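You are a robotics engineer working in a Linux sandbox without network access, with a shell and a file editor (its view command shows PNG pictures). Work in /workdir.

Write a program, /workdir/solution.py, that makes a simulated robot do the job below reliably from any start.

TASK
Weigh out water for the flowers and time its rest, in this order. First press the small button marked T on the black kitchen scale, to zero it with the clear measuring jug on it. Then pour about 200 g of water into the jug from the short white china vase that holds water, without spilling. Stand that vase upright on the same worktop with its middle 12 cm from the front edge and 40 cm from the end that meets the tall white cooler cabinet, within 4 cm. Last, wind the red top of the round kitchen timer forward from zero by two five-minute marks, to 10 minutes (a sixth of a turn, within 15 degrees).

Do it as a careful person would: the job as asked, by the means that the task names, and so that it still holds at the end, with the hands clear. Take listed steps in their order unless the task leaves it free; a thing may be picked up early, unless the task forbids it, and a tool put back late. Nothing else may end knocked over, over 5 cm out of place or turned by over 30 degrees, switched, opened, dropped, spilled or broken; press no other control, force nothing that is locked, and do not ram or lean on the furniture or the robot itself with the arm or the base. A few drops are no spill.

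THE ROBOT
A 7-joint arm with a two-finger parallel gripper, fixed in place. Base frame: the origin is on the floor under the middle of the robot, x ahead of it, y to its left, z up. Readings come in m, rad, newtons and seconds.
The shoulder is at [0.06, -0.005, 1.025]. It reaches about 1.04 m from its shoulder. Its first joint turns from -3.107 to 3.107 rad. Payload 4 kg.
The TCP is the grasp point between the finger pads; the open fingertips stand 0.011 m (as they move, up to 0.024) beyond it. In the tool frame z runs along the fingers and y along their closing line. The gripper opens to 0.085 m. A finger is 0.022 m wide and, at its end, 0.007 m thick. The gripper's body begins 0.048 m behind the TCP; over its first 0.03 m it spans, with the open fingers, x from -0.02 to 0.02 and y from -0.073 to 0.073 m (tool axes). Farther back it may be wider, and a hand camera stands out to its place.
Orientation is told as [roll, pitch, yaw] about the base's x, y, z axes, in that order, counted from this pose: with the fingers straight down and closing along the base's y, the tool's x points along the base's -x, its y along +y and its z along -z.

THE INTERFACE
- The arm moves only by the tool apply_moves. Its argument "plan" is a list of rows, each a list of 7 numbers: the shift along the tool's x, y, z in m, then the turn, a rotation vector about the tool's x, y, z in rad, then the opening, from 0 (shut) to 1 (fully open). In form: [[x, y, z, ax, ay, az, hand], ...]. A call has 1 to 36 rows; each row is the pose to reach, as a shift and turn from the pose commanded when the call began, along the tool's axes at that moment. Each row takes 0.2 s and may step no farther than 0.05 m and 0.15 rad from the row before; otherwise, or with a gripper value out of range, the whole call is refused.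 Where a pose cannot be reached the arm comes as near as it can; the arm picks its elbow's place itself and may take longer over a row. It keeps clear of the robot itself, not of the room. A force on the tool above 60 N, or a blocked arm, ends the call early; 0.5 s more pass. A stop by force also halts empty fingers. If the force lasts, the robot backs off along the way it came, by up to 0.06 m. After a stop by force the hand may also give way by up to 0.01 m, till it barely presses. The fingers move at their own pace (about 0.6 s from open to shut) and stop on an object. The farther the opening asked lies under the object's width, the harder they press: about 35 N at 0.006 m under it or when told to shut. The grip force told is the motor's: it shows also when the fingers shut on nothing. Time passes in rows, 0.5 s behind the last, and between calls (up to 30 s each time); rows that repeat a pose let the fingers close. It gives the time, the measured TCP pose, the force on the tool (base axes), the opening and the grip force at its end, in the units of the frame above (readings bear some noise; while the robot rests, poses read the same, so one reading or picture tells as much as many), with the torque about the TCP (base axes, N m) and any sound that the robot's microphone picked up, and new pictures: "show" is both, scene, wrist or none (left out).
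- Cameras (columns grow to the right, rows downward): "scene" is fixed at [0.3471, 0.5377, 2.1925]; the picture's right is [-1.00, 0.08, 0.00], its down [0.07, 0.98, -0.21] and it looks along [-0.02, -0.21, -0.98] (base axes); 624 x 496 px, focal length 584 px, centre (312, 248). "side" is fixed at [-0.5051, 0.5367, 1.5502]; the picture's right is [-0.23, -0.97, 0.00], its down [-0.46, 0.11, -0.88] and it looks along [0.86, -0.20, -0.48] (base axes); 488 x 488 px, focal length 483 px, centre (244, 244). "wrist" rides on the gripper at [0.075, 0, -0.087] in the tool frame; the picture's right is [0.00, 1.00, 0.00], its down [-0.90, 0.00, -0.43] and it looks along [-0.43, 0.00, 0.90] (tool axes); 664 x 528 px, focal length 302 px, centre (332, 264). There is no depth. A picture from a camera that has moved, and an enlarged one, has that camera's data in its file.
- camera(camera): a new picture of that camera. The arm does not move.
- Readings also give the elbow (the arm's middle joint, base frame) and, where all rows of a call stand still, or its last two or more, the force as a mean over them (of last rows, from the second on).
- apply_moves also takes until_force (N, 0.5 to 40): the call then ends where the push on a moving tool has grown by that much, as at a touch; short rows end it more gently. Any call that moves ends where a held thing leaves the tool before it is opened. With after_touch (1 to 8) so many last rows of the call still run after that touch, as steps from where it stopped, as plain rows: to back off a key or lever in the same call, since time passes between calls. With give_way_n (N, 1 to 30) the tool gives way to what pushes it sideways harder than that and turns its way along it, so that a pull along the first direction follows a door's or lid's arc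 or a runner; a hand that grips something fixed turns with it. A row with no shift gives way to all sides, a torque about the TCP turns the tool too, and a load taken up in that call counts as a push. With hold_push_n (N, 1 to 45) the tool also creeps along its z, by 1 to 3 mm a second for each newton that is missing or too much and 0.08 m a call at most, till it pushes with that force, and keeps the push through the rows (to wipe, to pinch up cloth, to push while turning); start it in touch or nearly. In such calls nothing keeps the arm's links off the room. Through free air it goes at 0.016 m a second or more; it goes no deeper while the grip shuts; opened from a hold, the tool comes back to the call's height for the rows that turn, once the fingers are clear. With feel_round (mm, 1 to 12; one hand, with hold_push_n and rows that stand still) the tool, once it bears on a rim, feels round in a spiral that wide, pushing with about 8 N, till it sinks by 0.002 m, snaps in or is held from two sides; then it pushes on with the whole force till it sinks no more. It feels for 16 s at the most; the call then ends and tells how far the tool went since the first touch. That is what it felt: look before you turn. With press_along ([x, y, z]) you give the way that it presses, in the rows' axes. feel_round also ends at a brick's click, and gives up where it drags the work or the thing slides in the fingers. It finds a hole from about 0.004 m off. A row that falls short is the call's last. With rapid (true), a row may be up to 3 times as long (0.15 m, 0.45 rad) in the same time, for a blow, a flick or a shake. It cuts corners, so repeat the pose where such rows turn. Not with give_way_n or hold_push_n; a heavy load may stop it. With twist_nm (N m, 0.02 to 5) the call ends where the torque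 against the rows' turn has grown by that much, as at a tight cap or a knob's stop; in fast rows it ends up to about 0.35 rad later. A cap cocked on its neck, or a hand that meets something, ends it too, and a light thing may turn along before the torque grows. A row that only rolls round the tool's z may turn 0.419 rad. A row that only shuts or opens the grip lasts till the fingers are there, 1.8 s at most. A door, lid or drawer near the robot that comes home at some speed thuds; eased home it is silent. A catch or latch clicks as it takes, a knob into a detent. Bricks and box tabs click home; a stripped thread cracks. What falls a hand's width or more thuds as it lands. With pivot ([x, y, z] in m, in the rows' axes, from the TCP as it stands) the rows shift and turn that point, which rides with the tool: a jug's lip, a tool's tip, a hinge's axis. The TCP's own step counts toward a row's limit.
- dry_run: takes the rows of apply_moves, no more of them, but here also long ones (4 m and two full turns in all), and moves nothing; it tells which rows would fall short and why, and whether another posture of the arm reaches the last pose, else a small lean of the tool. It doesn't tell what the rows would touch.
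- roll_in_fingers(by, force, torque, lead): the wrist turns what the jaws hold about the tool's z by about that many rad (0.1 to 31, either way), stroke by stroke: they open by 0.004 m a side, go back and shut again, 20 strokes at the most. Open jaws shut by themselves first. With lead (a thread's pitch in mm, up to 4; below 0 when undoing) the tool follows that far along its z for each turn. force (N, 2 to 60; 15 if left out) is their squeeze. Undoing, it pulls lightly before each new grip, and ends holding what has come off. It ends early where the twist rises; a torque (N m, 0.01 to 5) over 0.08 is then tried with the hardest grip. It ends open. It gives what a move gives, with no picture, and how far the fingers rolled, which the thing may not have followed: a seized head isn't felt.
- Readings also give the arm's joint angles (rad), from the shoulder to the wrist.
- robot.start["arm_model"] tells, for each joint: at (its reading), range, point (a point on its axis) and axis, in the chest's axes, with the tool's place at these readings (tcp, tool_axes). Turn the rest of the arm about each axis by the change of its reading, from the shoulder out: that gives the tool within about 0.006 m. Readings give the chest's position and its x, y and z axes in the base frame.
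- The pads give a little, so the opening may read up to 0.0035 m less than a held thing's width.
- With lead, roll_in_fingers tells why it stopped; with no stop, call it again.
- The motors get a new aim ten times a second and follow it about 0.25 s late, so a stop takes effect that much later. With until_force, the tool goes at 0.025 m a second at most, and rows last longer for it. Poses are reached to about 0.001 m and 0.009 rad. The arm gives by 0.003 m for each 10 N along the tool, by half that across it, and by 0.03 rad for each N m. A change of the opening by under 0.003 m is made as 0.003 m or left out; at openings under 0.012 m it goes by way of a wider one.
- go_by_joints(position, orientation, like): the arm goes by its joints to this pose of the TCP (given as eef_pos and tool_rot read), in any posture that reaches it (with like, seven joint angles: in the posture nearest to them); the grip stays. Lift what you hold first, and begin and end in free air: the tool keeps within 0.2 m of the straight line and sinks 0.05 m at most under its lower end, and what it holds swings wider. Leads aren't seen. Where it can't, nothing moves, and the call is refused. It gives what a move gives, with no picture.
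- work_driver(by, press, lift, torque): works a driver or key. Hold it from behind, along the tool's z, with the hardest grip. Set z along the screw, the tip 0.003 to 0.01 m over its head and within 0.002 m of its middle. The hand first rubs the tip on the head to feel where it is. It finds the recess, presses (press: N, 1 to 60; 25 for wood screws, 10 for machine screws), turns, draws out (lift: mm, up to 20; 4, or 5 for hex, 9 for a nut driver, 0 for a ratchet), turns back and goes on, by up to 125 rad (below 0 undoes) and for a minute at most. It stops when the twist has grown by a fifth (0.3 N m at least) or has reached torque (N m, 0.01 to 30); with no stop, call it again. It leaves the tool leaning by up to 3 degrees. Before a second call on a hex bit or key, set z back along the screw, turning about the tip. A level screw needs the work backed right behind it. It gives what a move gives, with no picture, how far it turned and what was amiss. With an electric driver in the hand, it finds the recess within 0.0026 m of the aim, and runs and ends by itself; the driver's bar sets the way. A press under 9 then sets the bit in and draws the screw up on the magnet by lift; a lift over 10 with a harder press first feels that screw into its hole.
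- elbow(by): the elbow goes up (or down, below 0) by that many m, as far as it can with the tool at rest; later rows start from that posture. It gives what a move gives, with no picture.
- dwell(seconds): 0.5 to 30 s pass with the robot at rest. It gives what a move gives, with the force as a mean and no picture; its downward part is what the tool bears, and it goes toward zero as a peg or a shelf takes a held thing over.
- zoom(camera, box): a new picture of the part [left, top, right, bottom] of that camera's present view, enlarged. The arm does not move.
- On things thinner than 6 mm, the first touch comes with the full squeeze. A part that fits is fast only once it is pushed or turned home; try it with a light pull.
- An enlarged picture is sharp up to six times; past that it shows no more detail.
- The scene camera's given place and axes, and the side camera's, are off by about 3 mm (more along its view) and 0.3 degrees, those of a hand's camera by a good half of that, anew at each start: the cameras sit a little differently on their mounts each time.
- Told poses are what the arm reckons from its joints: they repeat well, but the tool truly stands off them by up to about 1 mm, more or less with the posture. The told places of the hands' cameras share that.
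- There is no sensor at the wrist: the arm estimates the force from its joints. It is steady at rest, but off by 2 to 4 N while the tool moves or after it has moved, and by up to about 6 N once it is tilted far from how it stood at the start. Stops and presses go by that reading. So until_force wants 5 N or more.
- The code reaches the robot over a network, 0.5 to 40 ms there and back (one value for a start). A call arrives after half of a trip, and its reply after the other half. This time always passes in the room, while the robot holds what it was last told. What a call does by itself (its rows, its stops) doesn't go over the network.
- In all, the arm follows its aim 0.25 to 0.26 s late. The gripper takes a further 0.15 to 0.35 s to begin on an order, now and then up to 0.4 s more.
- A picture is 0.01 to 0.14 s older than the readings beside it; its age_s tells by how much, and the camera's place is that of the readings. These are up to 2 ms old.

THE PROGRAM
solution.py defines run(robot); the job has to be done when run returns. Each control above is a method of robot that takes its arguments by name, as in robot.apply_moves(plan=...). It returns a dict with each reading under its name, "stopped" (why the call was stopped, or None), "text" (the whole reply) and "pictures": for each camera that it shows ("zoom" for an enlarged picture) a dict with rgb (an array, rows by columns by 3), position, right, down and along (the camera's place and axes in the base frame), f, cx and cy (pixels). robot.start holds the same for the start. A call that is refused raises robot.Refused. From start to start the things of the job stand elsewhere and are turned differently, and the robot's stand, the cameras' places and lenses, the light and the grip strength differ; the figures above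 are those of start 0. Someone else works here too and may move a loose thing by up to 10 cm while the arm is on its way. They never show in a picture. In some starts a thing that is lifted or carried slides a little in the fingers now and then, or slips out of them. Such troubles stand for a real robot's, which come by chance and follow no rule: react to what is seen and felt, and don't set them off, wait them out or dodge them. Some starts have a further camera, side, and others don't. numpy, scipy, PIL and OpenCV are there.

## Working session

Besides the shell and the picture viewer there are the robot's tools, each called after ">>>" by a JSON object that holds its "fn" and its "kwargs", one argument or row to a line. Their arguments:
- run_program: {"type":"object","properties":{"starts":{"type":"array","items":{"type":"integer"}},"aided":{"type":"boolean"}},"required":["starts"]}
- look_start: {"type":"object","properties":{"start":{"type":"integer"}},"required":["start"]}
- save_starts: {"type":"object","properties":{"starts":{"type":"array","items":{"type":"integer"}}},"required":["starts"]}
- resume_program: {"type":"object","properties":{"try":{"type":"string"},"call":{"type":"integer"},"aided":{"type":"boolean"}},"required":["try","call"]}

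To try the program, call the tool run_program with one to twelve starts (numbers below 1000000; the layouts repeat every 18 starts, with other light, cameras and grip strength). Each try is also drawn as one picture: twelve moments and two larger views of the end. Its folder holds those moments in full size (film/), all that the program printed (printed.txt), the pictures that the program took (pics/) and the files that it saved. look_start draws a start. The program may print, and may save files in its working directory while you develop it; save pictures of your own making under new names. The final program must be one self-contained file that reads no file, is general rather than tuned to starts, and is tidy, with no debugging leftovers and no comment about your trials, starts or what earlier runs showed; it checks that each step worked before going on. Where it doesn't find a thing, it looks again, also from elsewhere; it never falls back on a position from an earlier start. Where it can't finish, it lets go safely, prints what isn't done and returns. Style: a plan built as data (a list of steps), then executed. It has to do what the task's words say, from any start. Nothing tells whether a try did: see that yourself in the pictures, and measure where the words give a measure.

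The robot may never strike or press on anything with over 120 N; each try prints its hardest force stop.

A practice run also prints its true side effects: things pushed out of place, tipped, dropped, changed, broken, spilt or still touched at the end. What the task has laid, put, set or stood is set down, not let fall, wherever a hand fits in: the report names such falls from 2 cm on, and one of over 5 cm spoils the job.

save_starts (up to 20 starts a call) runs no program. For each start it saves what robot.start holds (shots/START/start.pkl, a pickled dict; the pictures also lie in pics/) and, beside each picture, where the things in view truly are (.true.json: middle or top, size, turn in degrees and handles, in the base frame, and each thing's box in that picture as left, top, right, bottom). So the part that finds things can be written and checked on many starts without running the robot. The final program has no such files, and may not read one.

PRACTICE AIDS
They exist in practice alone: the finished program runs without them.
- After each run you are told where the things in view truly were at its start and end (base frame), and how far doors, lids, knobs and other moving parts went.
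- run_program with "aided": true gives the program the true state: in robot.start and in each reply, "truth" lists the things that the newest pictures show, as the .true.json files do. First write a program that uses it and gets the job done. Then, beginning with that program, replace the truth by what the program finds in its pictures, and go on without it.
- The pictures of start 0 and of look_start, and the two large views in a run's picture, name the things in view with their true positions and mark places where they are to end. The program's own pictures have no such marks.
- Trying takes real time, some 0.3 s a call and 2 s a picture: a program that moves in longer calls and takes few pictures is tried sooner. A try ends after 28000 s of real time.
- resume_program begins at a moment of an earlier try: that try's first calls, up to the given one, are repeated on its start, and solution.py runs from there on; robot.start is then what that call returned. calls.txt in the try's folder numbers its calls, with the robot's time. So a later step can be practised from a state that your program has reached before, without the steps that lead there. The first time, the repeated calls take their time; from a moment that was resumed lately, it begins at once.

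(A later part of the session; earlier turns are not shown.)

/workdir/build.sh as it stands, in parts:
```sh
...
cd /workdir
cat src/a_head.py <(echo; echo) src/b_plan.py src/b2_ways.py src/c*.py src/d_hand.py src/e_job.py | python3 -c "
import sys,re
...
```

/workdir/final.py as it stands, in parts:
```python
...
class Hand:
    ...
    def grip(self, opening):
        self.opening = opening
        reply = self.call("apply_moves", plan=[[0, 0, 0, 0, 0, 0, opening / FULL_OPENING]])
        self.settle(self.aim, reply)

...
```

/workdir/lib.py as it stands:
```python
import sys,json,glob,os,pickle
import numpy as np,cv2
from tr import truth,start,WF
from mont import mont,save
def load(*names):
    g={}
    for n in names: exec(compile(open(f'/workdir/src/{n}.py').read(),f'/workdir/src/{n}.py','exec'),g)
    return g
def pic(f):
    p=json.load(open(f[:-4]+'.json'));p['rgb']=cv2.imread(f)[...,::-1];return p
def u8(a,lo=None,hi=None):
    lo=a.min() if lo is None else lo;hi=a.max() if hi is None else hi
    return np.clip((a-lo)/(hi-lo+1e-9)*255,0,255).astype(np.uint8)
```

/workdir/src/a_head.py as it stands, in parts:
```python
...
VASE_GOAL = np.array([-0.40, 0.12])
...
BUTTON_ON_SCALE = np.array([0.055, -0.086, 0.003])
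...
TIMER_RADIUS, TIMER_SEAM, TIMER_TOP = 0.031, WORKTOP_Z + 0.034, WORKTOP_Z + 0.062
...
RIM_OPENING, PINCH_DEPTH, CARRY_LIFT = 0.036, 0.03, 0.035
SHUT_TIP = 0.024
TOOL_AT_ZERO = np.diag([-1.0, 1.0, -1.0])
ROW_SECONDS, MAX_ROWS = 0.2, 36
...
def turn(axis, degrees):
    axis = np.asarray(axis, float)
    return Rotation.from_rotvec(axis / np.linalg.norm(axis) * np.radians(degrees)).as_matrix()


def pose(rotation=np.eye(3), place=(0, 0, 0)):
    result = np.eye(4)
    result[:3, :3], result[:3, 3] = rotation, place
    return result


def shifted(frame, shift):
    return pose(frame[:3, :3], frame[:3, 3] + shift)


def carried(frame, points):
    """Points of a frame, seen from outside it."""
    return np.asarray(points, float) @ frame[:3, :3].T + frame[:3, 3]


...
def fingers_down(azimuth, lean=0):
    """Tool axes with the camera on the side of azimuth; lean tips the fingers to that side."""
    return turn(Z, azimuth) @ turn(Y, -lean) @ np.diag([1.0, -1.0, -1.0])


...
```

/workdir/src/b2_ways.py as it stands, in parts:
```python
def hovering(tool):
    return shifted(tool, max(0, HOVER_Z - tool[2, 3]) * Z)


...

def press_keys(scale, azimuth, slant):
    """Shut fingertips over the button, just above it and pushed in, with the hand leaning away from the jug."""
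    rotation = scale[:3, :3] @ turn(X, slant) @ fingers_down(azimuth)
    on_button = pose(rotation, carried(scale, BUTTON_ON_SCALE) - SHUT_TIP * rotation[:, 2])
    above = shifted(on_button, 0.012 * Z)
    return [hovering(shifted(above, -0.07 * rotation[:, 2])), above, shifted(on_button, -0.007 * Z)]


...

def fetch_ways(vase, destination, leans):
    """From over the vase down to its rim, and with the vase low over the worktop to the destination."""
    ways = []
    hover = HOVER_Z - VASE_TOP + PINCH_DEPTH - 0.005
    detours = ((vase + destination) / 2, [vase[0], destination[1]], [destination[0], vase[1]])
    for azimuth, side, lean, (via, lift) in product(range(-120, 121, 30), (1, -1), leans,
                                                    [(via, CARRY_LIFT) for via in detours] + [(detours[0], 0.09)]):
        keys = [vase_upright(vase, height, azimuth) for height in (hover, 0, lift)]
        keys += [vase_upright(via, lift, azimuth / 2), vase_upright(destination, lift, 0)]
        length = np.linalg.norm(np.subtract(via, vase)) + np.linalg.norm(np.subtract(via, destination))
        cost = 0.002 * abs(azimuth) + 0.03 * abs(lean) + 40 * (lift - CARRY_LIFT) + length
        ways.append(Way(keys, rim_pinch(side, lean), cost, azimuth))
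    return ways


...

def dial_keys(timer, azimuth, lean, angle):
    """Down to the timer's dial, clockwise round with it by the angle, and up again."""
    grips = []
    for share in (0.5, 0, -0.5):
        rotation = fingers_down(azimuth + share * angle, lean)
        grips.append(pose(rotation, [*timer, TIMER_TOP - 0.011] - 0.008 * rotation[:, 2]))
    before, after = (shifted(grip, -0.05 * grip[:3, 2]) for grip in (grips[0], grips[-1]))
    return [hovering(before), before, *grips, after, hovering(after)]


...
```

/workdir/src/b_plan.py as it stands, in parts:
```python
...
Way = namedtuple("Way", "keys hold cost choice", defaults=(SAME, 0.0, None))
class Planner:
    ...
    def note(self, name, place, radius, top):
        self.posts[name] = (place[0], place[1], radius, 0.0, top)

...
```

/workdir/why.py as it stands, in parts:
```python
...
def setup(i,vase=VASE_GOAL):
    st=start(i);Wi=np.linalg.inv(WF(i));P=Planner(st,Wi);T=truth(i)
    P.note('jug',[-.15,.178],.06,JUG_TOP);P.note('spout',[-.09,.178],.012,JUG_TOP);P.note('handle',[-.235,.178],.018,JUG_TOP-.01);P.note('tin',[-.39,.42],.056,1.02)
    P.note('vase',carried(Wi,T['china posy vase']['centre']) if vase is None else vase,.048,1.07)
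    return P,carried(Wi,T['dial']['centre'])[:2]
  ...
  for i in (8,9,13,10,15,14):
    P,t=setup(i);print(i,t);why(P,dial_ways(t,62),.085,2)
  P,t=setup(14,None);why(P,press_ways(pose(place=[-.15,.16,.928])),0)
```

```bash
cd /workdir; python3 - <<'E'
s=open('src/b2_ways.py').read()
a=s.index('def press_keys');b=s.index('def fetch_ways')
s=s[:a]+'''def press_keys(scale, azimuth, towards, slant):
    """The lowest corner of the shut fingertips high over the button, just above it, and pushed in."""
    rotation = turn(Z, towards) @ turn(Y, -slant) @ fingers_down(azimuth)
    corner = np.r_[-np.tanh(rotation[2, :2] / 0.1) * TIP_HALF_SIZE, SHUT_TIP]
    on_button = pose(rotation, carried(scale, BUTTON_ON_SCALE) - rotation @ corner)
    above = shifted(on_button, 0.012 * Z)
    return [hovering(shifted(above, -0.09 * rotation[:, 2])), above, shifted(on_button, -0.008 * Z)]


def press_ways(scale):
    return [Way(press_keys(scale, *choice)[:2], cost=0.02 * choice[2], choice=choice)
            for choice in product(range(0, 360, 45), (90, 60, 30), (15, 25, 40))]


'''+s[b:]
a=s.index('def dial_keys')
s=s[:a]+'''def dial_keys(timer, azimuth, lean, angle, back, tip):
    """Down to the timer's dial, clockwise round with it by the angle, and up again.

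    The poses high over it lie back along the fingers by so much, and are tipped out from under the cupboard.
    """
    grips = []
    for share in (0.5, 0, -0.5):
        rotation = fingers_down(azimuth + share * angle, lean)
        grips.append(pose(rotation, [*timer, TIMER_TOP - 0.011] - 0.008 * rotation[:, 2]))
    before, after = (shifted(grip, -0.045 * grip[:3, 2]) for grip in (grips[0], grips[-1]))
    first, last = (hovering(pose(turn(X, tip) @ key[:3, :3], key[:3, 3] - back * key[:3, 2])) for key in (before, after))
    return [first, before, *grips, after, last]


def dial_ways(timer, angle, wide):
    """Ways to turn the dial by the angle; the wide choice also has ways that turn it by half of that."""
    leans, angles, hovers = (0, 15, 30, 45), [angle], [(0, 0)]
    if wide:
        leans, angles, hovers = (-15, 0, 15, 30, 45, 58), [angle, angle / 2], [(0, 0), (0, 25), (0.1, 10), (0.2, 0)]
    choices = [(azimuth, lean, part, *hover)
               for azimuth, lean, part, hover in product(range(0, 360, 15), leans, angles, hovers)]
    return [Way(dial_keys(timer, *choice), cost=0.02 * abs(choice[1]) + 1.5 * (choice[2] != angle), choice=choice)
            for choice in choices]


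'''
open('src/b2_ways.py','w').write(s)
s=open('src/a_head.py').read()
s=s.replace("SHUT_TIP = 0.024\n","SHUT_TIP, TIP_HALF_SIZE = 0.024, np.array([0.009, 0.006])\n")
open('src/a_head.py','w').write(s)
s=open('why.py').read()
s=s.replace("dial_ways(t,62)","dial_ways(t,62,1)").replace("P,t=setup(i);","P,t=setup(i);d=VASE_GOAL-t;P.note('vase',VASE_GOAL+d/np.linalg.norm(d)*np.clip(.17-np.linalg.norm(d),0,.02),.048,1.07);")
open('why.py','w').write(s)
E
time OMP_NUM_THREADS=1 python3 why.py
```

```text
8 [-0.39  0.27]
  1510 options
   (90, 15, 62, 0.1, 10) 1.5 [ 0.73  0.47 -0.13  1.08 -0.05  1.19  0.51] slack (0.38, 4, 4) [((0.025, 9, 2), 'vase'), ((0.047, 0, 1), 'top'), ((0.052, 25, 5), 'head')]
   (90, 15, 62, 0.1, 10) 1.5 [ 0.9   0.47  0.17  1.09 -0.23  1.2   0.61] slack (0.38, 4, 4) [((0.025, 9, 2), 'vase'), ((0.047, 0, 1), 'top'), ((0.054, 10, 2), 'tin')]
9 [-0.37  0.24]
  2029 options
   (30, 0, 62, 0, 25) 1.1 [ 0.73  0.33  0.07  1.29 -0.08  1.09 -0.37] slack (0.38, 4, 0) [((0.026, 13, 3), 'vase'), ((0.039, 25, 5), 'head'), ((0.04, 10, 3), 'handle')]
   (30, 0, 62, 0, 25) 1.2 [ 0.54  0.35 -0.21  1.28  0.05  1.08 -0.46] slack (0.37, 4, 0) [((0.026, 13, 3), 'vase'), ((0.04, 10, 3), 'handle'), ((0.047, 0, 2), 'top')]
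13 [-0.32  0.31]
  1844 options
   (105, 15, 62, 0.1, 10) 0.9 [ 0.63  0.51  0.04  1.01 -0.28  1.32  1.03] slack (0.39, 4, 0) [((0.035, 9, 0), 'handle'), ((0.036, 1, 3), 'tin'), ((0.037, 25, 5), 'head')]
   (120, 15, 62, 0, 25) 0.9 [ 0.31  0.47 -0.52  1.23 -0.05  0.95  1.21] slack (0.32, 4, 0) [((0.039, 9, 2), 'handle'), ((0.043, 25, 5), 'head'), ((0.045, 9, 0), 'jug')]
10 [-0.34  0.31]
  929 options
   (105, 15, 62, 0, 25) 1.1 [ 0.71  0.49  0.04  1.15 -0.33  0.92  1.07] slack (0.24, 4, 0) [((0.033, 1, 3), 'tin'), ((0.042, 25, 5), 'head'), ((0.043, 9, 4), 'vase')]
   (105, 15, 62, 0.1, 10) 1.1 [ 0.69  0.65  0.05  0.76 -0.27  1.41  0.95] slack (0.24, 4, 0) [((0.033, 1, 3), 'tin'), ((0.038, 27, 0), 'cupboard handles'), ((0.043, 9, 4), 'vase')]
15 [-0.73  0.43]
  191 options
   (120, 58, 62, 0, 0) 2.2 [ 0.88  0.84 -0.14  0.8  -0.81  0.96  1.21] slack (0.3, 4, 0) [((0.033, 9, 1), 'top'), ((0.05, 17, 4), 'mast'), ((0.052, 27, 0), 'cupboard light')]
   (120, 58, 62, 0.1, 10) 2.3 [ 0.64  0.67 -0.32  1.24 -1.    0.76  1.7 ] slack (0.37, 4, 1) [((0.026, 25, 5), 'mast'), ((0.033, 9, 1), 'top'), ((0.042, 25, 5), 'head')]
14 [-0.49  0.5 ]
  253 options
   (30, 58, 31.0, 0, 25) 6.8 [ 1.31  0.65 -0.28  1.51  2.07  0.74 -2.47] slack (0.1, 4, 3) [((0.013, 3, 1), 'tin'), ((0.024, 17, 4), 'mast'), ((0.033, 9, 1), 'top')]
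   (30, 58, 31.0, 0, 25) 6.9 [ 1.18  0.69 -0.51  1.5   2.11  0.85 -2.39] slack (0.1, 4, 3) [((0.013, 3, 1), 'tin'), ((0.03, 17, 4), 'mast'), ((0.033, 9, 1), 'top')]
  215 options
   (0, 60, 40) 1.4 [ 0.24  0.56  0.02  1.07 -0.58  1.07  0.99] slack (0.44, 4, 0) [((0.035, 0, 0), 'top'), ((0.039, 14, 0), 'jug'), ((0.077, 10, 0), 'spout')]
   (0, 60, 40) 1.4 [ 0.08  0.58 -0.29  1.07 -0.36  1.01  0.87] slack (0.43, 4, 0) [((0.035, 0, 0), 'top'), ((0.039, 14, 0), 'jug'), ((0.077, 10, 0), 'spout')]
   (0, 60, 40) 1.4 [ 0.04  0.59 -0.39  1.06 -0.28  1.    0.83] slack (0.43, 4, 0) [((0.035, 0, 0), 'top'), ((0.039, 14, 0), 'jug'), ((0.077, 10, 0), 'spout')]
   (0, 60, 40) 1.5 [-0.04  0.62 -0.57  1.06 -0.13  0.99  0.75] slack (0.43, 4, 0) [((0.035, 0, 0), 'top'), ((0.039, 14, 0), 'jug'), ((0.077, 10, 0), 'spout')]
real	1m6.394s
user	1m3.877s
sys	0m2.430s
```

```bash
cd /workdir && ls -la . src dev && cat build.sh && cat src/a_head.py
```

```text
.:
total 200
drwxr-xr-x  9 agent agent  4096 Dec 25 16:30 .
drwxr-xr-x 22 root  root   4096 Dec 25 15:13 ..
-rwxr-xr-x  1 agent agent   466 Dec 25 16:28 build.sh
drwxr-xr-x  2 agent agent  4096 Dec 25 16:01 dev
-rw-r--r--  1 agent agent 49561 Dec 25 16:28 final.py
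-rw-r--r--  1 agent agent  1711 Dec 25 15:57 glyph.py
-rw-r--r--  1 agent agent   237 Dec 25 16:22 lg.py
-rw-r--r--  1 agent agent   510 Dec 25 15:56 lib.py
-rwxr-xr-x  1 agent agent   483 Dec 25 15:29 mk.sh
-rw-r--r--  1 agent agent  4043 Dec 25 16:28 mock.py
-rw-r--r--  1 agent agent   953 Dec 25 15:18 mont.py
-rw-r--r--  1 agent agent   713 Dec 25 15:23 ov.py
drwxr-xr-x  2 agent agent  4096 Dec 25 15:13 pics
-rw-r--r--  1 agent agent   424 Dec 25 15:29 pm.py
-rw-r--r--  1 agent agent  1059 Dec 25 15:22 prof.py
drwxr-xr-x 22 agent agent  4096 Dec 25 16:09 runs
drwxr-xr-x 20 agent agent  4096 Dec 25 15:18 shots
-rw-r--r--  1 agent agent 49561 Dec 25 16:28 solution.py
drwxr-xr-x  2 agent agent  4096 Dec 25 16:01 src
drwxr-xr-x  3 agent agent  4096 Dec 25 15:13 start0
-rw-r--r--  1 agent agent  1677 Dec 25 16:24 t.py
-rw-r--r--  1 agent agent  2257 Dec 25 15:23 tr.py
-rw-r--r--  1 agent agent   902 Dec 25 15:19 tr2.py
drwxr-xr-x  2 agent agent  4096 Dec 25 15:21 v
-rw-r--r--  1 agent agent  1840 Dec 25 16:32 why.py
-rw-r--r--  1 agent agent   239 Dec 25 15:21 zz.py

dev:
total 52
drwxr-xr-x 2 agent agent 4096 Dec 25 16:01 .
drwxr-xr-x 9 agent agent 4096 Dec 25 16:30 ..
-rw-r--r-- 1 agent agent 5440 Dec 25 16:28 aid.py
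-rw-r--r-- 1 agent agent 3405 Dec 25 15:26 base.py
-rw-r--r-- 1 agent agent 1303 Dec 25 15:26 e1.py
-rw-r--r-- 1 agent agent 1533 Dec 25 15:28 e2.py
-rw-r--r-- 1 agent agent  997 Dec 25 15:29 e3.py
-rw-r--r-- 1 agent agent 1956 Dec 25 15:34 e4.py
-rw-r--r-- 1 agent agent  975 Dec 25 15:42 e5.py
-rw-r--r-- 1 agent agent 1155 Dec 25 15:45 e6.py
-rw-r--r-- 1 agent agent 1338 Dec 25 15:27 kin.py
-rw-r--r-- 1 agent agent 3825 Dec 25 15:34 plan0.py

src:
total 72
drwxr-xr-x 2 agent agent  4096 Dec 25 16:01 .
drwxr-xr-x 9 agent agent  4096 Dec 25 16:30 ..
-rw-r--r-- 1 agent agent  5841 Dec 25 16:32 a_head.py
-rw-r--r-- 1 agent agent  4374 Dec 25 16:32 b2_ways.py
-rw-r--r-- 1 agent agent 11433 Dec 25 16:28 b_plan.py
-rw-r--r-- 1 agent agent  1998 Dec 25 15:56 c0_view.py
-rw-r--r-- 1 agent agent  3390 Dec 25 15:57 c1_read.py
-rw-r--r-- 1 agent agent  4704 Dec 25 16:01 d_hand.py
-rw-r--r-- 1 agent agent 18598 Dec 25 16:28 e_job.py
#!/bin/bash
# build.sh [truth-list watch]
cd /workdir
cat src/a_head.py <(echo; echo) src/b_plan.py src/b2_ways.py src/c*.py src/d_hand.py src/e_job.py | python3 -c "
import sys,re
s=sys.stdin.read();s=re.sub(r'\n{4,}','\n\n\n',s);sys.stdout.write(s)" > final.py
cp final.py solution.py
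if [ -n "$1" ]; then sed "s/@USE@/$1/; s/@WATCH@/0/; s|@EXTRA@|$2|" dev/aid.py >> solution.py; fi
python3 -c "import ast;ast.parse(open('solution.py').read())"; wc -l solution.py
"""Zero the kitchen scale, pour 200 g of water from the vase, stand the vase aside, wind the timer.

Lengths are in metres and angles in degrees (joint angles in radians). Places are given in the
worktop's frame, which is found in the pictures: its origin lies on the floor under the worktop's
front corner at the cooler, x points to the cooler, y to the wall and z up.
"""
from collections import namedtuple
from itertools import product

import cv2
import numpy as np
from scipy.optimize import minimize
from scipy.spatial.transform import Rotation

# What the task asks for.
WATER_GRAMS = 200
VASE_GOAL = np.array([-0.40, 0.12])
TIMER_TURN = 60

# Sizes of the things.
WORKTOP_Z = 0.91
SCALE_SIZE = np.array([0.17, 0.22])
SCALE_TOP = WORKTOP_Z + 0.018
DISPLAY_SIZE = np.array([0.06, 0.024])
DISPLAY_ON_SCALE = np.array([0.0, -0.085, 0.0])
BUTTON_ON_SCALE = np.array([0.055, -0.086, 0.003])
JUG_FOOT_RADIUS, JUG_RIM_RADIUS, JUG_SPOUT, JUG_TOP = 0.044, 0.06, 0.072, SCALE_TOP + 0.145
VASE_RADIUS, VASE_WALL, VASE_HEIGHT, VASE_FLARE = 0.048, 0.0045, 0.16, 3.4
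VASE_TOP = WORKTOP_Z + VASE_HEIGHT
GRAMS_PER_DEGREE = 16.5
TIMER_RADIUS, TIMER_SEAM, TIMER_TOP = 0.031, WORKTOP_Z + 0.034, WORKTOP_Z + 0.062

# Fittings of the room, as boxes (low corner, high corner) and upright posts (x, y, radius, foot, top).
WORKTOP_BOX = (-2.0, 0.0, 0.0, 0.0, 0.7, WORKTOP_Z)
FITTING_BOXES = {
    "wall": (-2.0, 0.61, 0.0, 1.0, 1.0, 3.0),
    "wall cupboard": (-0.8, 0.29, 1.42, 0.0, 0.7, 2.2),
    "cupboard light": (-0.8, 0.325, 1.402, 0.0, 0.38, 1.5),
    "cupboard handles": (-0.47, 0.245, 1.45, -0.33, 0.3, 1.63),
    "cooler": (0.055, 0.0, 0.0, 0.7, 0.7, 2.2),
    "cooler handle": (0.09, -0.067, 0.88, 0.12, 0.0, 1.27),
    "tap": (-1.06, 0.36, 0.9, -0.98, 0.6, 1.28),
}
FITTING_POSTS = {
    "kettle": (-0.125, 0.472, 0.082, 0.0, 1.16),
    "kettle handle": (-0.18, 0.378, 0.022, 0.0, 1.12),
}

# The robot: its mast and head as posts in the base frame, its hand as balls (x, y, z, radius).
ROBOT_POSTS = {"mast": (-0.048, 0.172, 0.03, 0.0, 1.55), "head": (-0.02, 0.18, 0.09, 1.48, 1.6)}
HAND_BALLS = np.array([
    [0, 0, -0.08, 0.042], [0, 0, -0.125, 0.044], [0, 0, -0.17, 0.047], [0, 0, -0.215, 0.05],
    [0, 0, -0.265, 0.058], [-0.042, 0, -0.085, 0.032], [0.085, 0, -0.1, 0.025],
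    [0.06, 0.025, -0.15, 0.028], [0.06, -0.025, -0.15, 0.028],
    [0, 0.052, -0.062, 0.022], [0, -0.052, -0.062, 0.022],
])
CAMERA_PLACE = np.array([0.075, 0, -0.087])
CAMERA_AXES = np.array([[0, 1, 0], [-0.9, 0, -0.43], [-0.43, 0, 0.9]])
FULL_OPENING = 0.085
RIM_OPENING, PINCH_DEPTH, CARRY_LIFT = 0.036, 0.03, 0.035
SHUT_TIP, TIP_HALF_SIZE = 0.024, np.array([0.009, 0.006])
TOOL_AT_ZERO = np.diag([-1.0, 1.0, -1.0])
ROW_SECONDS, MAX_ROWS = 0.2, 36
HOVER_Z = 1.125
LIP_PAST = 0.0

X, Y, Z = np.eye(3)
SAME = np.eye(4)


class Trouble(Exception):
    """A step did not work, and may be tried again."""


# ---------------------------------------------------------------- geometry

def turn(axis, degrees):
    axis = np.asarray(axis, float)
    return Rotation.from_rotvec(axis / np.linalg.norm(axis) * np.radians(degrees)).as_matrix()


def pose(rotation=np.eye(3), place=(0, 0, 0)):
    result = np.eye(4)
    result[:3, :3], result[:3, 3] = rotation, place
    return result


def shifted(frame, shift):
    return pose(frame[:3, :3], frame[:3, 3] + shift)


def carried(frame, points):
    """Points of a frame, seen from outside it."""
    return np.asarray(points, float) @ frame[:3, :3].T + frame[:3, 3]


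def bearing(vector):
    return np.degrees(np.arctan2(vector[1], vector[0]))


def heading(degrees):
    angle = np.radians(degrees)
    return np.stack([np.cos(angle), np.sin(angle), np.zeros_like(angle)], -1)


def wrapped(degrees):
    return (degrees + 180) % 360 - 180


def apart(a, b):
    """Distance and angle between two poses."""
    angle = Rotation.from_matrix(a[:3, :3].T @ b[:3, :3]).magnitude()
    return np.linalg.norm(a[:3, 3] - b[:3, 3]), np.degrees(angle)


def blend(a, b, shares):
    """Poses on the straight way from each pose of a to its pose of b: one set for each share."""
    spin = Rotation.from_matrix(a[..., :3, :3].swapaxes(-1, -2) @ b[..., :3, :3]).as_rotvec()
    poses = []
    for share in shares:
        between = a + (b - a) * share
        between[..., :3, :3] = a[..., :3, :3] @ Rotation.from_rotvec(spin * share).as_matrix()
        poses.append(between)
    return poses


def fingers_down(azimuth, lean=0):
    """Tool axes with the camera on the side of azimuth; lean tips the fingers to that side."""
    return turn(Z, azimuth) @ turn(Y, -lean) @ np.diag([1.0, -1.0, -1.0])


# The vase's frame sits in the middle of its rim, with x towards the pinched side.

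def vase_upright(place, lift, azimuth):
    return pose(turn(Z, azimuth), [place[0], place[1], VASE_TOP + lift])


def vase_over(jug, tilt, azimuth):
    """The tilted vase with its lip over the jug's middle and its wall just clear of the jug's rim."""
    slope = np.radians(max(0, 90 - VASE_FLARE - tilt))
    lip = np.array([*jug, JUG_TOP + (JUG_SPOUT + LIP_PAST) * np.tan(slope) + 0.02 / np.cos(slope)])
    lip -= LIP_PAST * heading(azimuth)
    rotation = turn(Z, azimuth) @ turn(Y, -tilt)
    return pose(rotation, lip + VASE_RADIUS * rotation[:, 0])


def rim_pinch(side, lean):
    """The tool in the vase's frame, with one pad on either face of the wall."""
    rotation = turn(Y, VASE_FLARE) @ turn(X, lean) @ fingers_down(90 * side)
    return pose(rotation, [VASE_RADIUS - 0.0028 - PINCH_DEPTH * np.tan(np.radians(VASE_FLARE)), 0, -PINCH_DEPTH])


def vase_balls():
    rims = [[*(radius * heading(angle)[:2]), depth, 0.002]
            for radius, depth in ((VASE_RADIUS, 0), (0.04, -VASE_HEIGHT)) for angle in range(0, 360, 30)]
    return np.array(rims + [[0, 0, -0.045, 0.047], [0, 0, -0.08, 0.045], [0, 0, -0.12, 0.043]])
```

```bash
cd /workdir && cat src/b_plan.py src/b2_ways.py
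```

```text
# ---------------------------------------------------------------- choosing ways for the arm

class Arm:
    """Kinematics for many postures at once. Like the robot, it follows a way by least joint motion."""

    def __init__(self, start, from_base):
        model = start["arm_model"]
        chest = from_base @ pose(np.array(start["chest axes"]).T, start["chest position"])
        self.at = np.array(model["at"])
        self.low, self.high = np.array(model["range"]).T
        self.points = carried(chest, model["point"])
        axes = np.array(model["axis"]) @ chest[:3, :3].T
        self.axes = axes / np.linalg.norm(axes, axis=1, keepdims=True)
        self.crosses = np.array([np.cross(np.eye(3), axis) for axis in self.axes])
        tool_axes = Rotation.from_matrix(np.array(model["tool_axes"]).T).as_matrix()
        self.tool = chest @ pose(tool_axes, model["tcp"])
        self.shoulder = self.points[1]

    def forward(self, joints):
        """Tool poses, and the point and axis of every joint."""
        spin, shift = np.tile(np.eye(3), (len(joints), 1, 1)), np.zeros((len(joints), 3))
        points, axes = [], []
        for point, axis, cross, angle in zip(self.points, self.axes, self.crosses, (joints - self.at).T):
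            points.append(spin @ point + shift)
            axes.append(spin @ axis)
            angle = angle[:, None, None]
            spin = spin @ (np.eye(3) + np.sin(angle) * cross + (1 - np.cos(angle)) * (cross @ cross))
            shift = points[-1] - spin @ point
        moved = np.tile(SAME, (len(joints), 1, 1))
        moved[:, :3, :3], moved[:, :3, 3] = spin, shift
        return moved @ self.tool, np.stack(points, 1), np.stack(axes, 1)

    def reach(self, goals, joints, rounds):
        """Joints near the given ones that put the tool at the goals, and whether they do."""
        for left in range(rounds, -1, -1):
            tools, points, axes = self.forward(joints)
            twist = Rotation.from_matrix(goals[:, :3, :3] @ tools[:, :3, :3].swapaxes(1, 2)).as_rotvec()
            error = np.hstack([goals[:, :3, 3] - tools[:, :3, 3], twist])
            if not left:
                return joints, np.linalg.norm(error, axis=1) < 0.003
            effect = np.concatenate([np.cross(axes, tools[:, None, :3, 3] - points), axes], 2)
            square = effect.swapaxes(1, 2) @ effect + 1e-4 * np.eye(6)
            step = (effect @ np.linalg.solve(square, error[..., None]))[..., 0]
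            step *= 0.4 / np.maximum(0.4, abs(step).max(1, keepdims=True))
            joints = np.clip(joints + step, self.low, self.high)

    def postures(self, goals, now):
        """Postures with the elbow in various places for each goal, and the goal that each is for."""
        ahead = bearing(np.cross(self.axes[1], Z))
        seeds = []
        for goal in goals:
            first = np.radians(wrapped(np.degrees(self.at[0]) + bearing(goal[:3, 3] - self.shoulder) - ahead))
            seeds.append([now] + [[first + 0.6 * swing, 0.5 + 0.3 * abs(swing), -swing, 1.3, 0.3 * swing, 1.4, 0]
                                  for swing in (-1.6, -1.0, -0.5, 0, 0.5, 1.0, 1.6)])
        owner = np.repeat(np.arange(len(goals)), len(seeds[0]))
        joints, reached = self.reach(goals[owner], np.concatenate(seeds), 22)
        return joints[reached], owner[reached]

    def balls(self, joints, opening):
        """Middles and radii of balls that cover the arm and the hand."""
        tools, points, axes = self.forward(joints)
        tip = SHUT_TIP - 0.013 * (opening / FULL_OPENING) ** 2
        fingers = [[0, side * (opening / 2 + out), tip - back, radius]
                   for side in (-1, 1) for out, back, radius in ((0.003, 0.01, 0.011), (0.008, 0.035, 0.016))]
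        hand = np.vstack([fingers, HAND_BALLS])
        middles = [hand[:, :3] @ tools[:, :3, :3].swapaxes(1, 2) + tools[:, None, :3, 3]]
        radii = list(hand[:, 3])
        for start, end, count, radius in ((1, 3, 5, 0.062), (3, 5, 4, 0.058)):
            middles.append(np.linspace(points[:, start], points[:, end], count + 2, axis=1)[:, 1:-1])
            radii += [radius] * count
        for joint, radius in ((3, 0.056), (5, 0.049)):
            middles.append(points[:, joint, None] + np.array([[-0.03], [0.03]]) * axes[:, joint, None])
            radii += [radius] * 2
        return np.concatenate(middles, 1), np.array(radii)


def clearance(middles, radii, boxes, posts):
    """Least gap between each set of balls and the boxes and posts."""
    x, y, z = np.moveaxis(middles, -1, 0)
    outsides = [(np.maximum(x0 - x, x - x1), np.maximum(y0 - y, y - y1), np.maximum(z0 - z, z - z1))
                for x0, y0, z0, x1, y1, z1 in boxes]
    outsides += [(np.hypot(x - px, y - py) - radius, np.maximum(foot - z, z - top))
                 for px, py, radius, foot, top in posts]
    gap = np.inf
    for parts in outsides:
        gap = np.minimum(gap, np.sqrt(sum(np.maximum(part, 0) ** 2 for part in parts)))
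    return (gap - radii).min(-1)


def sight_gap(middles, radii, eye, point):
    """Least gap between each set of balls and the line of sight from an eye to a point."""
    along = (eye - point) / np.linalg.norm(eye - point)
    offsets = middles - point
    across = offsets - np.maximum(offsets @ along, 0)[..., None] * along
    return (np.linalg.norm(across, axis=-1) - radii).min(-1)


# A way leads a frame through its keys; the tool rides in that frame at hold. Cost tells how unwelcome it is.
Way = namedtuple("Way", "keys hold cost choice", defaults=(SAME, 0.0, None))


class Planner:
    """Rates ways by how clear they keep of the room, the things and the joints' limits."""

    def __init__(self, start, from_base):
        self.arm = Arm(start, from_base)
        self.boxes, self.posts = dict(FITTING_BOXES), dict(FITTING_POSTS)
        for name, (x, y, *size) in ROBOT_POSTS.items():
            self.posts[name] = (*carried(from_base, [x, y, 0])[:2], *size)
        self.random = np.random.default_rng(0)

    def note(self, name, place, radius, top):
        self.posts[name] = (place[0], place[1], radius, 0.0, top)

    def rate(self, joints, ways, opening, ignore=(), vase=False, watch=None, near=0.0):
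        """Cost of each way from its joints (infinite where it fails), and the joints at its end.

        With vase, the frame is the carried vase. watch is (camera, points, first key from which on
        the camera has to see those points). A gap under near rules a way out.
        """
        keys, holds = np.array([way.keys for way in ways]), np.array([way.hold for way in ways])
        boxes = [box for name, box in self.boxes.items() if name not in ignore]
        posts = [post for name, post in self.posts.items() if name not in ignore]
        load = vase_balls()
        gap, load_gap, slack, sight = np.full((4, len(ways)), 1.0)
        fine = np.ones(len(ways), bool)
        samples = [(0, keys[:, 0])]
        for leg in range(keys.shape[1] - 1):
            lengths = np.linalg.norm(keys[:, leg + 1, :3] - keys[:, leg, :3], axis=1) / [0.2, 0.2, 0.2, 0.03]
            count = int(np.clip(np.ceil(lengths.max()), 1, 10))
            samples += [(leg, frames) for frames in blend(keys[:, leg], keys[:, leg + 1], np.arange(1, count + 1) / count)]
        for leg, frames in samples:
            joints, reached = self.arm.reach(frames @ holds, joints, 3)
            fine &= reached
            middles, radii = self.arm.balls(joints, opening)
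            gap = np.minimum(gap, clearance(middles, radii, boxes + [WORKTOP_BOX], posts))
            room = np.minimum(joints - self.arm.low, self.arm.high - joints).min(1)
            slack = np.minimum(slack, np.minimum(room, (joints[:, 3] - 0.2) / 2))
            if vase:
                shell = load[:, :3] @ frames[:, :3, :3].swapaxes(1, 2) + frames[:, None, :3, 3]
                load_gap = np.minimum(load_gap, clearance(shell, load[:, 3], boxes, posts))
                middles, radii = np.concatenate([middles, shell], 1), np.r_[radii, load[:, 3]]
            if watch and leg >= watch[2]:
                for point in watch[1]:
                    sight = np.minimum(sight, sight_gap(middles, radii, watch[0], point))
        cost = (np.array([way.cost for way in ways]) + 8 * np.exp(-gap / 0.012) + 4 * np.exp(-load_gap / 0.01)
                + 3 * np.exp(-slack / 0.08) + 1 - np.tanh(sight / 0.015))
        return np.where(fine & (np.minimum(gap, load_gap) > near) & (slack > 0.01), cost, np.inf), joints

    def starts(self, now, ways, opening, **options):
        """Ways that work, best first, each as (cost, way, posture to begin in, joints at its end)."""
        firsts, owner = self.arm.postures(np.array([way.keys[0] @ way.hold for way in ways]), now)
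        if not len(firsts):
            return []
        tried = [ways[k] for k in owner]
        cost, lasts = self.rate(firsts, tried, opening, **options)
        cost += 0.08 * np.linalg.norm(firsts - now, axis=1) + 0.1 * abs(firsts[:, 2])
        works = np.flatnonzero(np.isfinite(cost))
        if len(works):
            cost[works] += 8 * self.lack(np.tile(now, (len(works), 1)), firsts[works], opening, 16)
        return [(cost[k], tried[k], firsts[k], lasts[k]) for k in works[np.argsort(cost[works])]]

    def lack(self, ends, others, opening, count):
        """How much closer to things than is good the arm comes on straight lines of the joints from the ends."""
        over_things = (*WORKTOP_BOX[:5], JUG_TOP)
        boxes, posts = [*self.boxes.values(), over_things], list(self.posts.values())
        shares = np.linspace(0, 1, count)
        gaps = np.array([clearance(*self.arm.balls(ends + (others - ends) * share, opening), boxes, posts)
                         for share in shares])
        return np.maximum(np.minimum(gaps[0] + 0.06 * shares[:, None], 0.03) - gaps, 0).max(0)

    def route(self, now, goal, opening):
        """Postures that lead from now to goal on straight lines of the joints, or None."""
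        vias = now + (goal - now) * np.r_[0.5, self.random.uniform(0.1, 0.9, 199)][:, None]
        for spread in (0.6, 0.3, 0.15, 0.08):
            vias[1:] += self.random.normal(0, spread, (199, 7)) * self.random.uniform(0.1, 1, (199, 1))
            vias = np.clip(vias, self.arm.low + 0.1, self.arm.high - 0.1)
            lack = np.maximum(*(self.lack(np.tile(end, (200, 1)), vias, opening, 12) for end in (now, goal)))
            length = np.linalg.norm(vias - now, axis=1) + np.linalg.norm(goal - vias, axis=1)
            order = np.argsort(length + 150 * lack)
            via, vias = vias[order[0]], vias[np.tile(order[:10], 20)]
            if order[0] == 0 and lack[0] < 0.002:
                break
        if lack[order[0]] > 0.015:
            return None
        return [goal] if np.allclose(via, (now + goal) / 2) else [via, goal]

    def strides(self, now, goal):
        """The line from now to goal in pieces so short that the tool goes nearly straight in each."""
        for count in range(1, 9):
            stops = np.linspace(now, goal, count + 1)
            places = self.arm.forward(np.linspace(now, goal, 8 * count + 1))[0][:, :3, 3]
            chords = np.vstack([np.linspace(a, b, 8, endpoint=False) for a, b in zip(places[::8], places[8::8])])
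            stray = places[:-1] - chords
            if np.linalg.norm(stray, axis=1).max() < 0.08 and stray[:, 2].min() > -0.02:
                break
        return stops[1:]


def hovering(tool):
    return shifted(tool, max(0, HOVER_Z - tool[2, 3]) * Z)


def look_ways(points, eyes):
    """Poses in which the hand's camera, at one of the eyes, sees all the points past the fingers."""
    ways = []
    for eye, azimuth, lean in product(eyes, range(0, 360, 30), (-20, 0, 20, 40)):
        rotation = fingers_down(azimuth, lean)
        right, down, along = CAMERA_AXES @ ((np.reshape(points, (-1, 3)) - eye) @ rotation).T
        off_middle = np.maximum(abs(right) / 0.9, abs(down + 0.3 * along) / 0.47) / np.maximum(along, 1e-3)
        if off_middle.max() < 1:
            ways.append(Way([hovering(pose(rotation, eye - rotation @ CAMERA_PLACE))], cost=off_middle.max()))
    return ways


def press_keys(scale, azimuth, towards, slant):
    """The lowest corner of the shut fingertips high over the button, just above it, and pushed in."""
    rotation = turn(Z, towards) @ turn(Y, -slant) @ fingers_down(azimuth)
    corner = np.r_[-np.tanh(rotation[2, :2] / 0.1) * TIP_HALF_SIZE, SHUT_TIP]
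    on_button = pose(rotation, carried(scale, BUTTON_ON_SCALE) - rotation @ corner)
    above = shifted(on_button, 0.012 * Z)
    return [hovering(shifted(above, -0.09 * rotation[:, 2])), above, shifted(on_button, -0.008 * Z)]


def press_ways(scale):
    return [Way(press_keys(scale, *choice)[:2], cost=0.02 * choice[2], choice=choice)
            for choice in product(range(0, 360, 45), (90, 60, 30), (15, 25, 40))]


def fetch_ways(vase, destination, leans):
    """From over the vase down to its rim, and with the vase low over the worktop to the destination."""
    ways = []
    hover = HOVER_Z - VASE_TOP + PINCH_DEPTH - 0.005
    detours = ((vase + destination) / 2, [vase[0], destination[1]], [destination[0], vase[1]])
    for azimuth, side, lean, (via, lift) in product(range(-120, 121, 30), (1, -1), leans,
                                                    [(via, CARRY_LIFT) for via in detours] + [(detours[0], 0.09)]):
        keys = [vase_upright(vase, height, azimuth) for height in (hover, 0, lift)]
        keys += [vase_upright(via, lift, azimuth / 2), vase_upright(destination, lift, 0)]
        length = np.linalg.norm(np.subtract(via, vase)) + np.linalg.norm(np.subtract(via, destination))
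        cost = 0.002 * abs(azimuth) + 0.03 * abs(lean) + 40 * (lift - CARRY_LIFT) + length
        ways.append(Way(keys, rim_pinch(side, lean), cost, azimuth))
    return ways


def pour_ways(jug, staged, hold):
    """From the staging place tilted to beside the jug, sideways over it, and on to the steepest tilt."""
    ways = []
    for entry, azimuth, tilt in product((0, 15, 30), (-30, -15, 0, 15, 30), (40, 46, 52)):
        over = vase_over(jug, tilt, entry)
        keys = [staged, shifted(over, 0.135 * heading(entry - 90)), over]
        keys += [vase_over(jug, angle, azimuth) for angle in (tilt, 60, 73, 86)]
        cost = 0.06 * (tilt - 40) + 0.008 * abs(azimuth - entry) + 0.004 * entry
        ways.append(Way(keys, hold, cost, (tilt, azimuth)))
    return ways


def dial_keys(timer, azimuth, lean, angle, back, tip):
    """Down to the timer's dial, clockwise round with it by the angle, and up again.

    The poses high over it lie back along the fingers by so much, and are tipped out from under the cupboard.
    """
    grips = []
    for share in (0.5, 0, -0.5):
        rotation = fingers_down(azimuth + share * angle, lean)
        grips.append(pose(rotation, [*timer, TIMER_TOP - 0.011] - 0.008 * rotation[:, 2]))
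    before, after = (shifted(grip, -0.045 * grip[:3, 2]) for grip in (grips[0], grips[-1]))
    first, last = (hovering(pose(turn(X, tip) @ key[:3, :3], key[:3, 3] - back * key[:3, 2])) for key in (before, after))
    return [first, before, *grips, after, last]


def dial_ways(timer, angle, wide):
    """Ways to turn the dial by the angle; the wide choice also has ways that turn it by half of that."""
    leans, angles, hovers = (0, 15, 30, 45), [angle], [(0, 0)]
    if wide:
        leans, angles, hovers = (-15, 0, 15, 30, 45, 58), [angle, angle / 2], [(0, 0), (0, 25), (0.1, 10), (0.2, 0)]
    choices = [(azimuth, lean, part, *hover)
               for azimuth, lean, part, hover in product(range(0, 360, 15), leans, angles, hovers)]
    return [Way(dial_keys(timer, *choice), cost=0.02 * abs(choice[1]) + 1.5 * (choice[2] != angle), choice=choice)
            for choice in choices]
```

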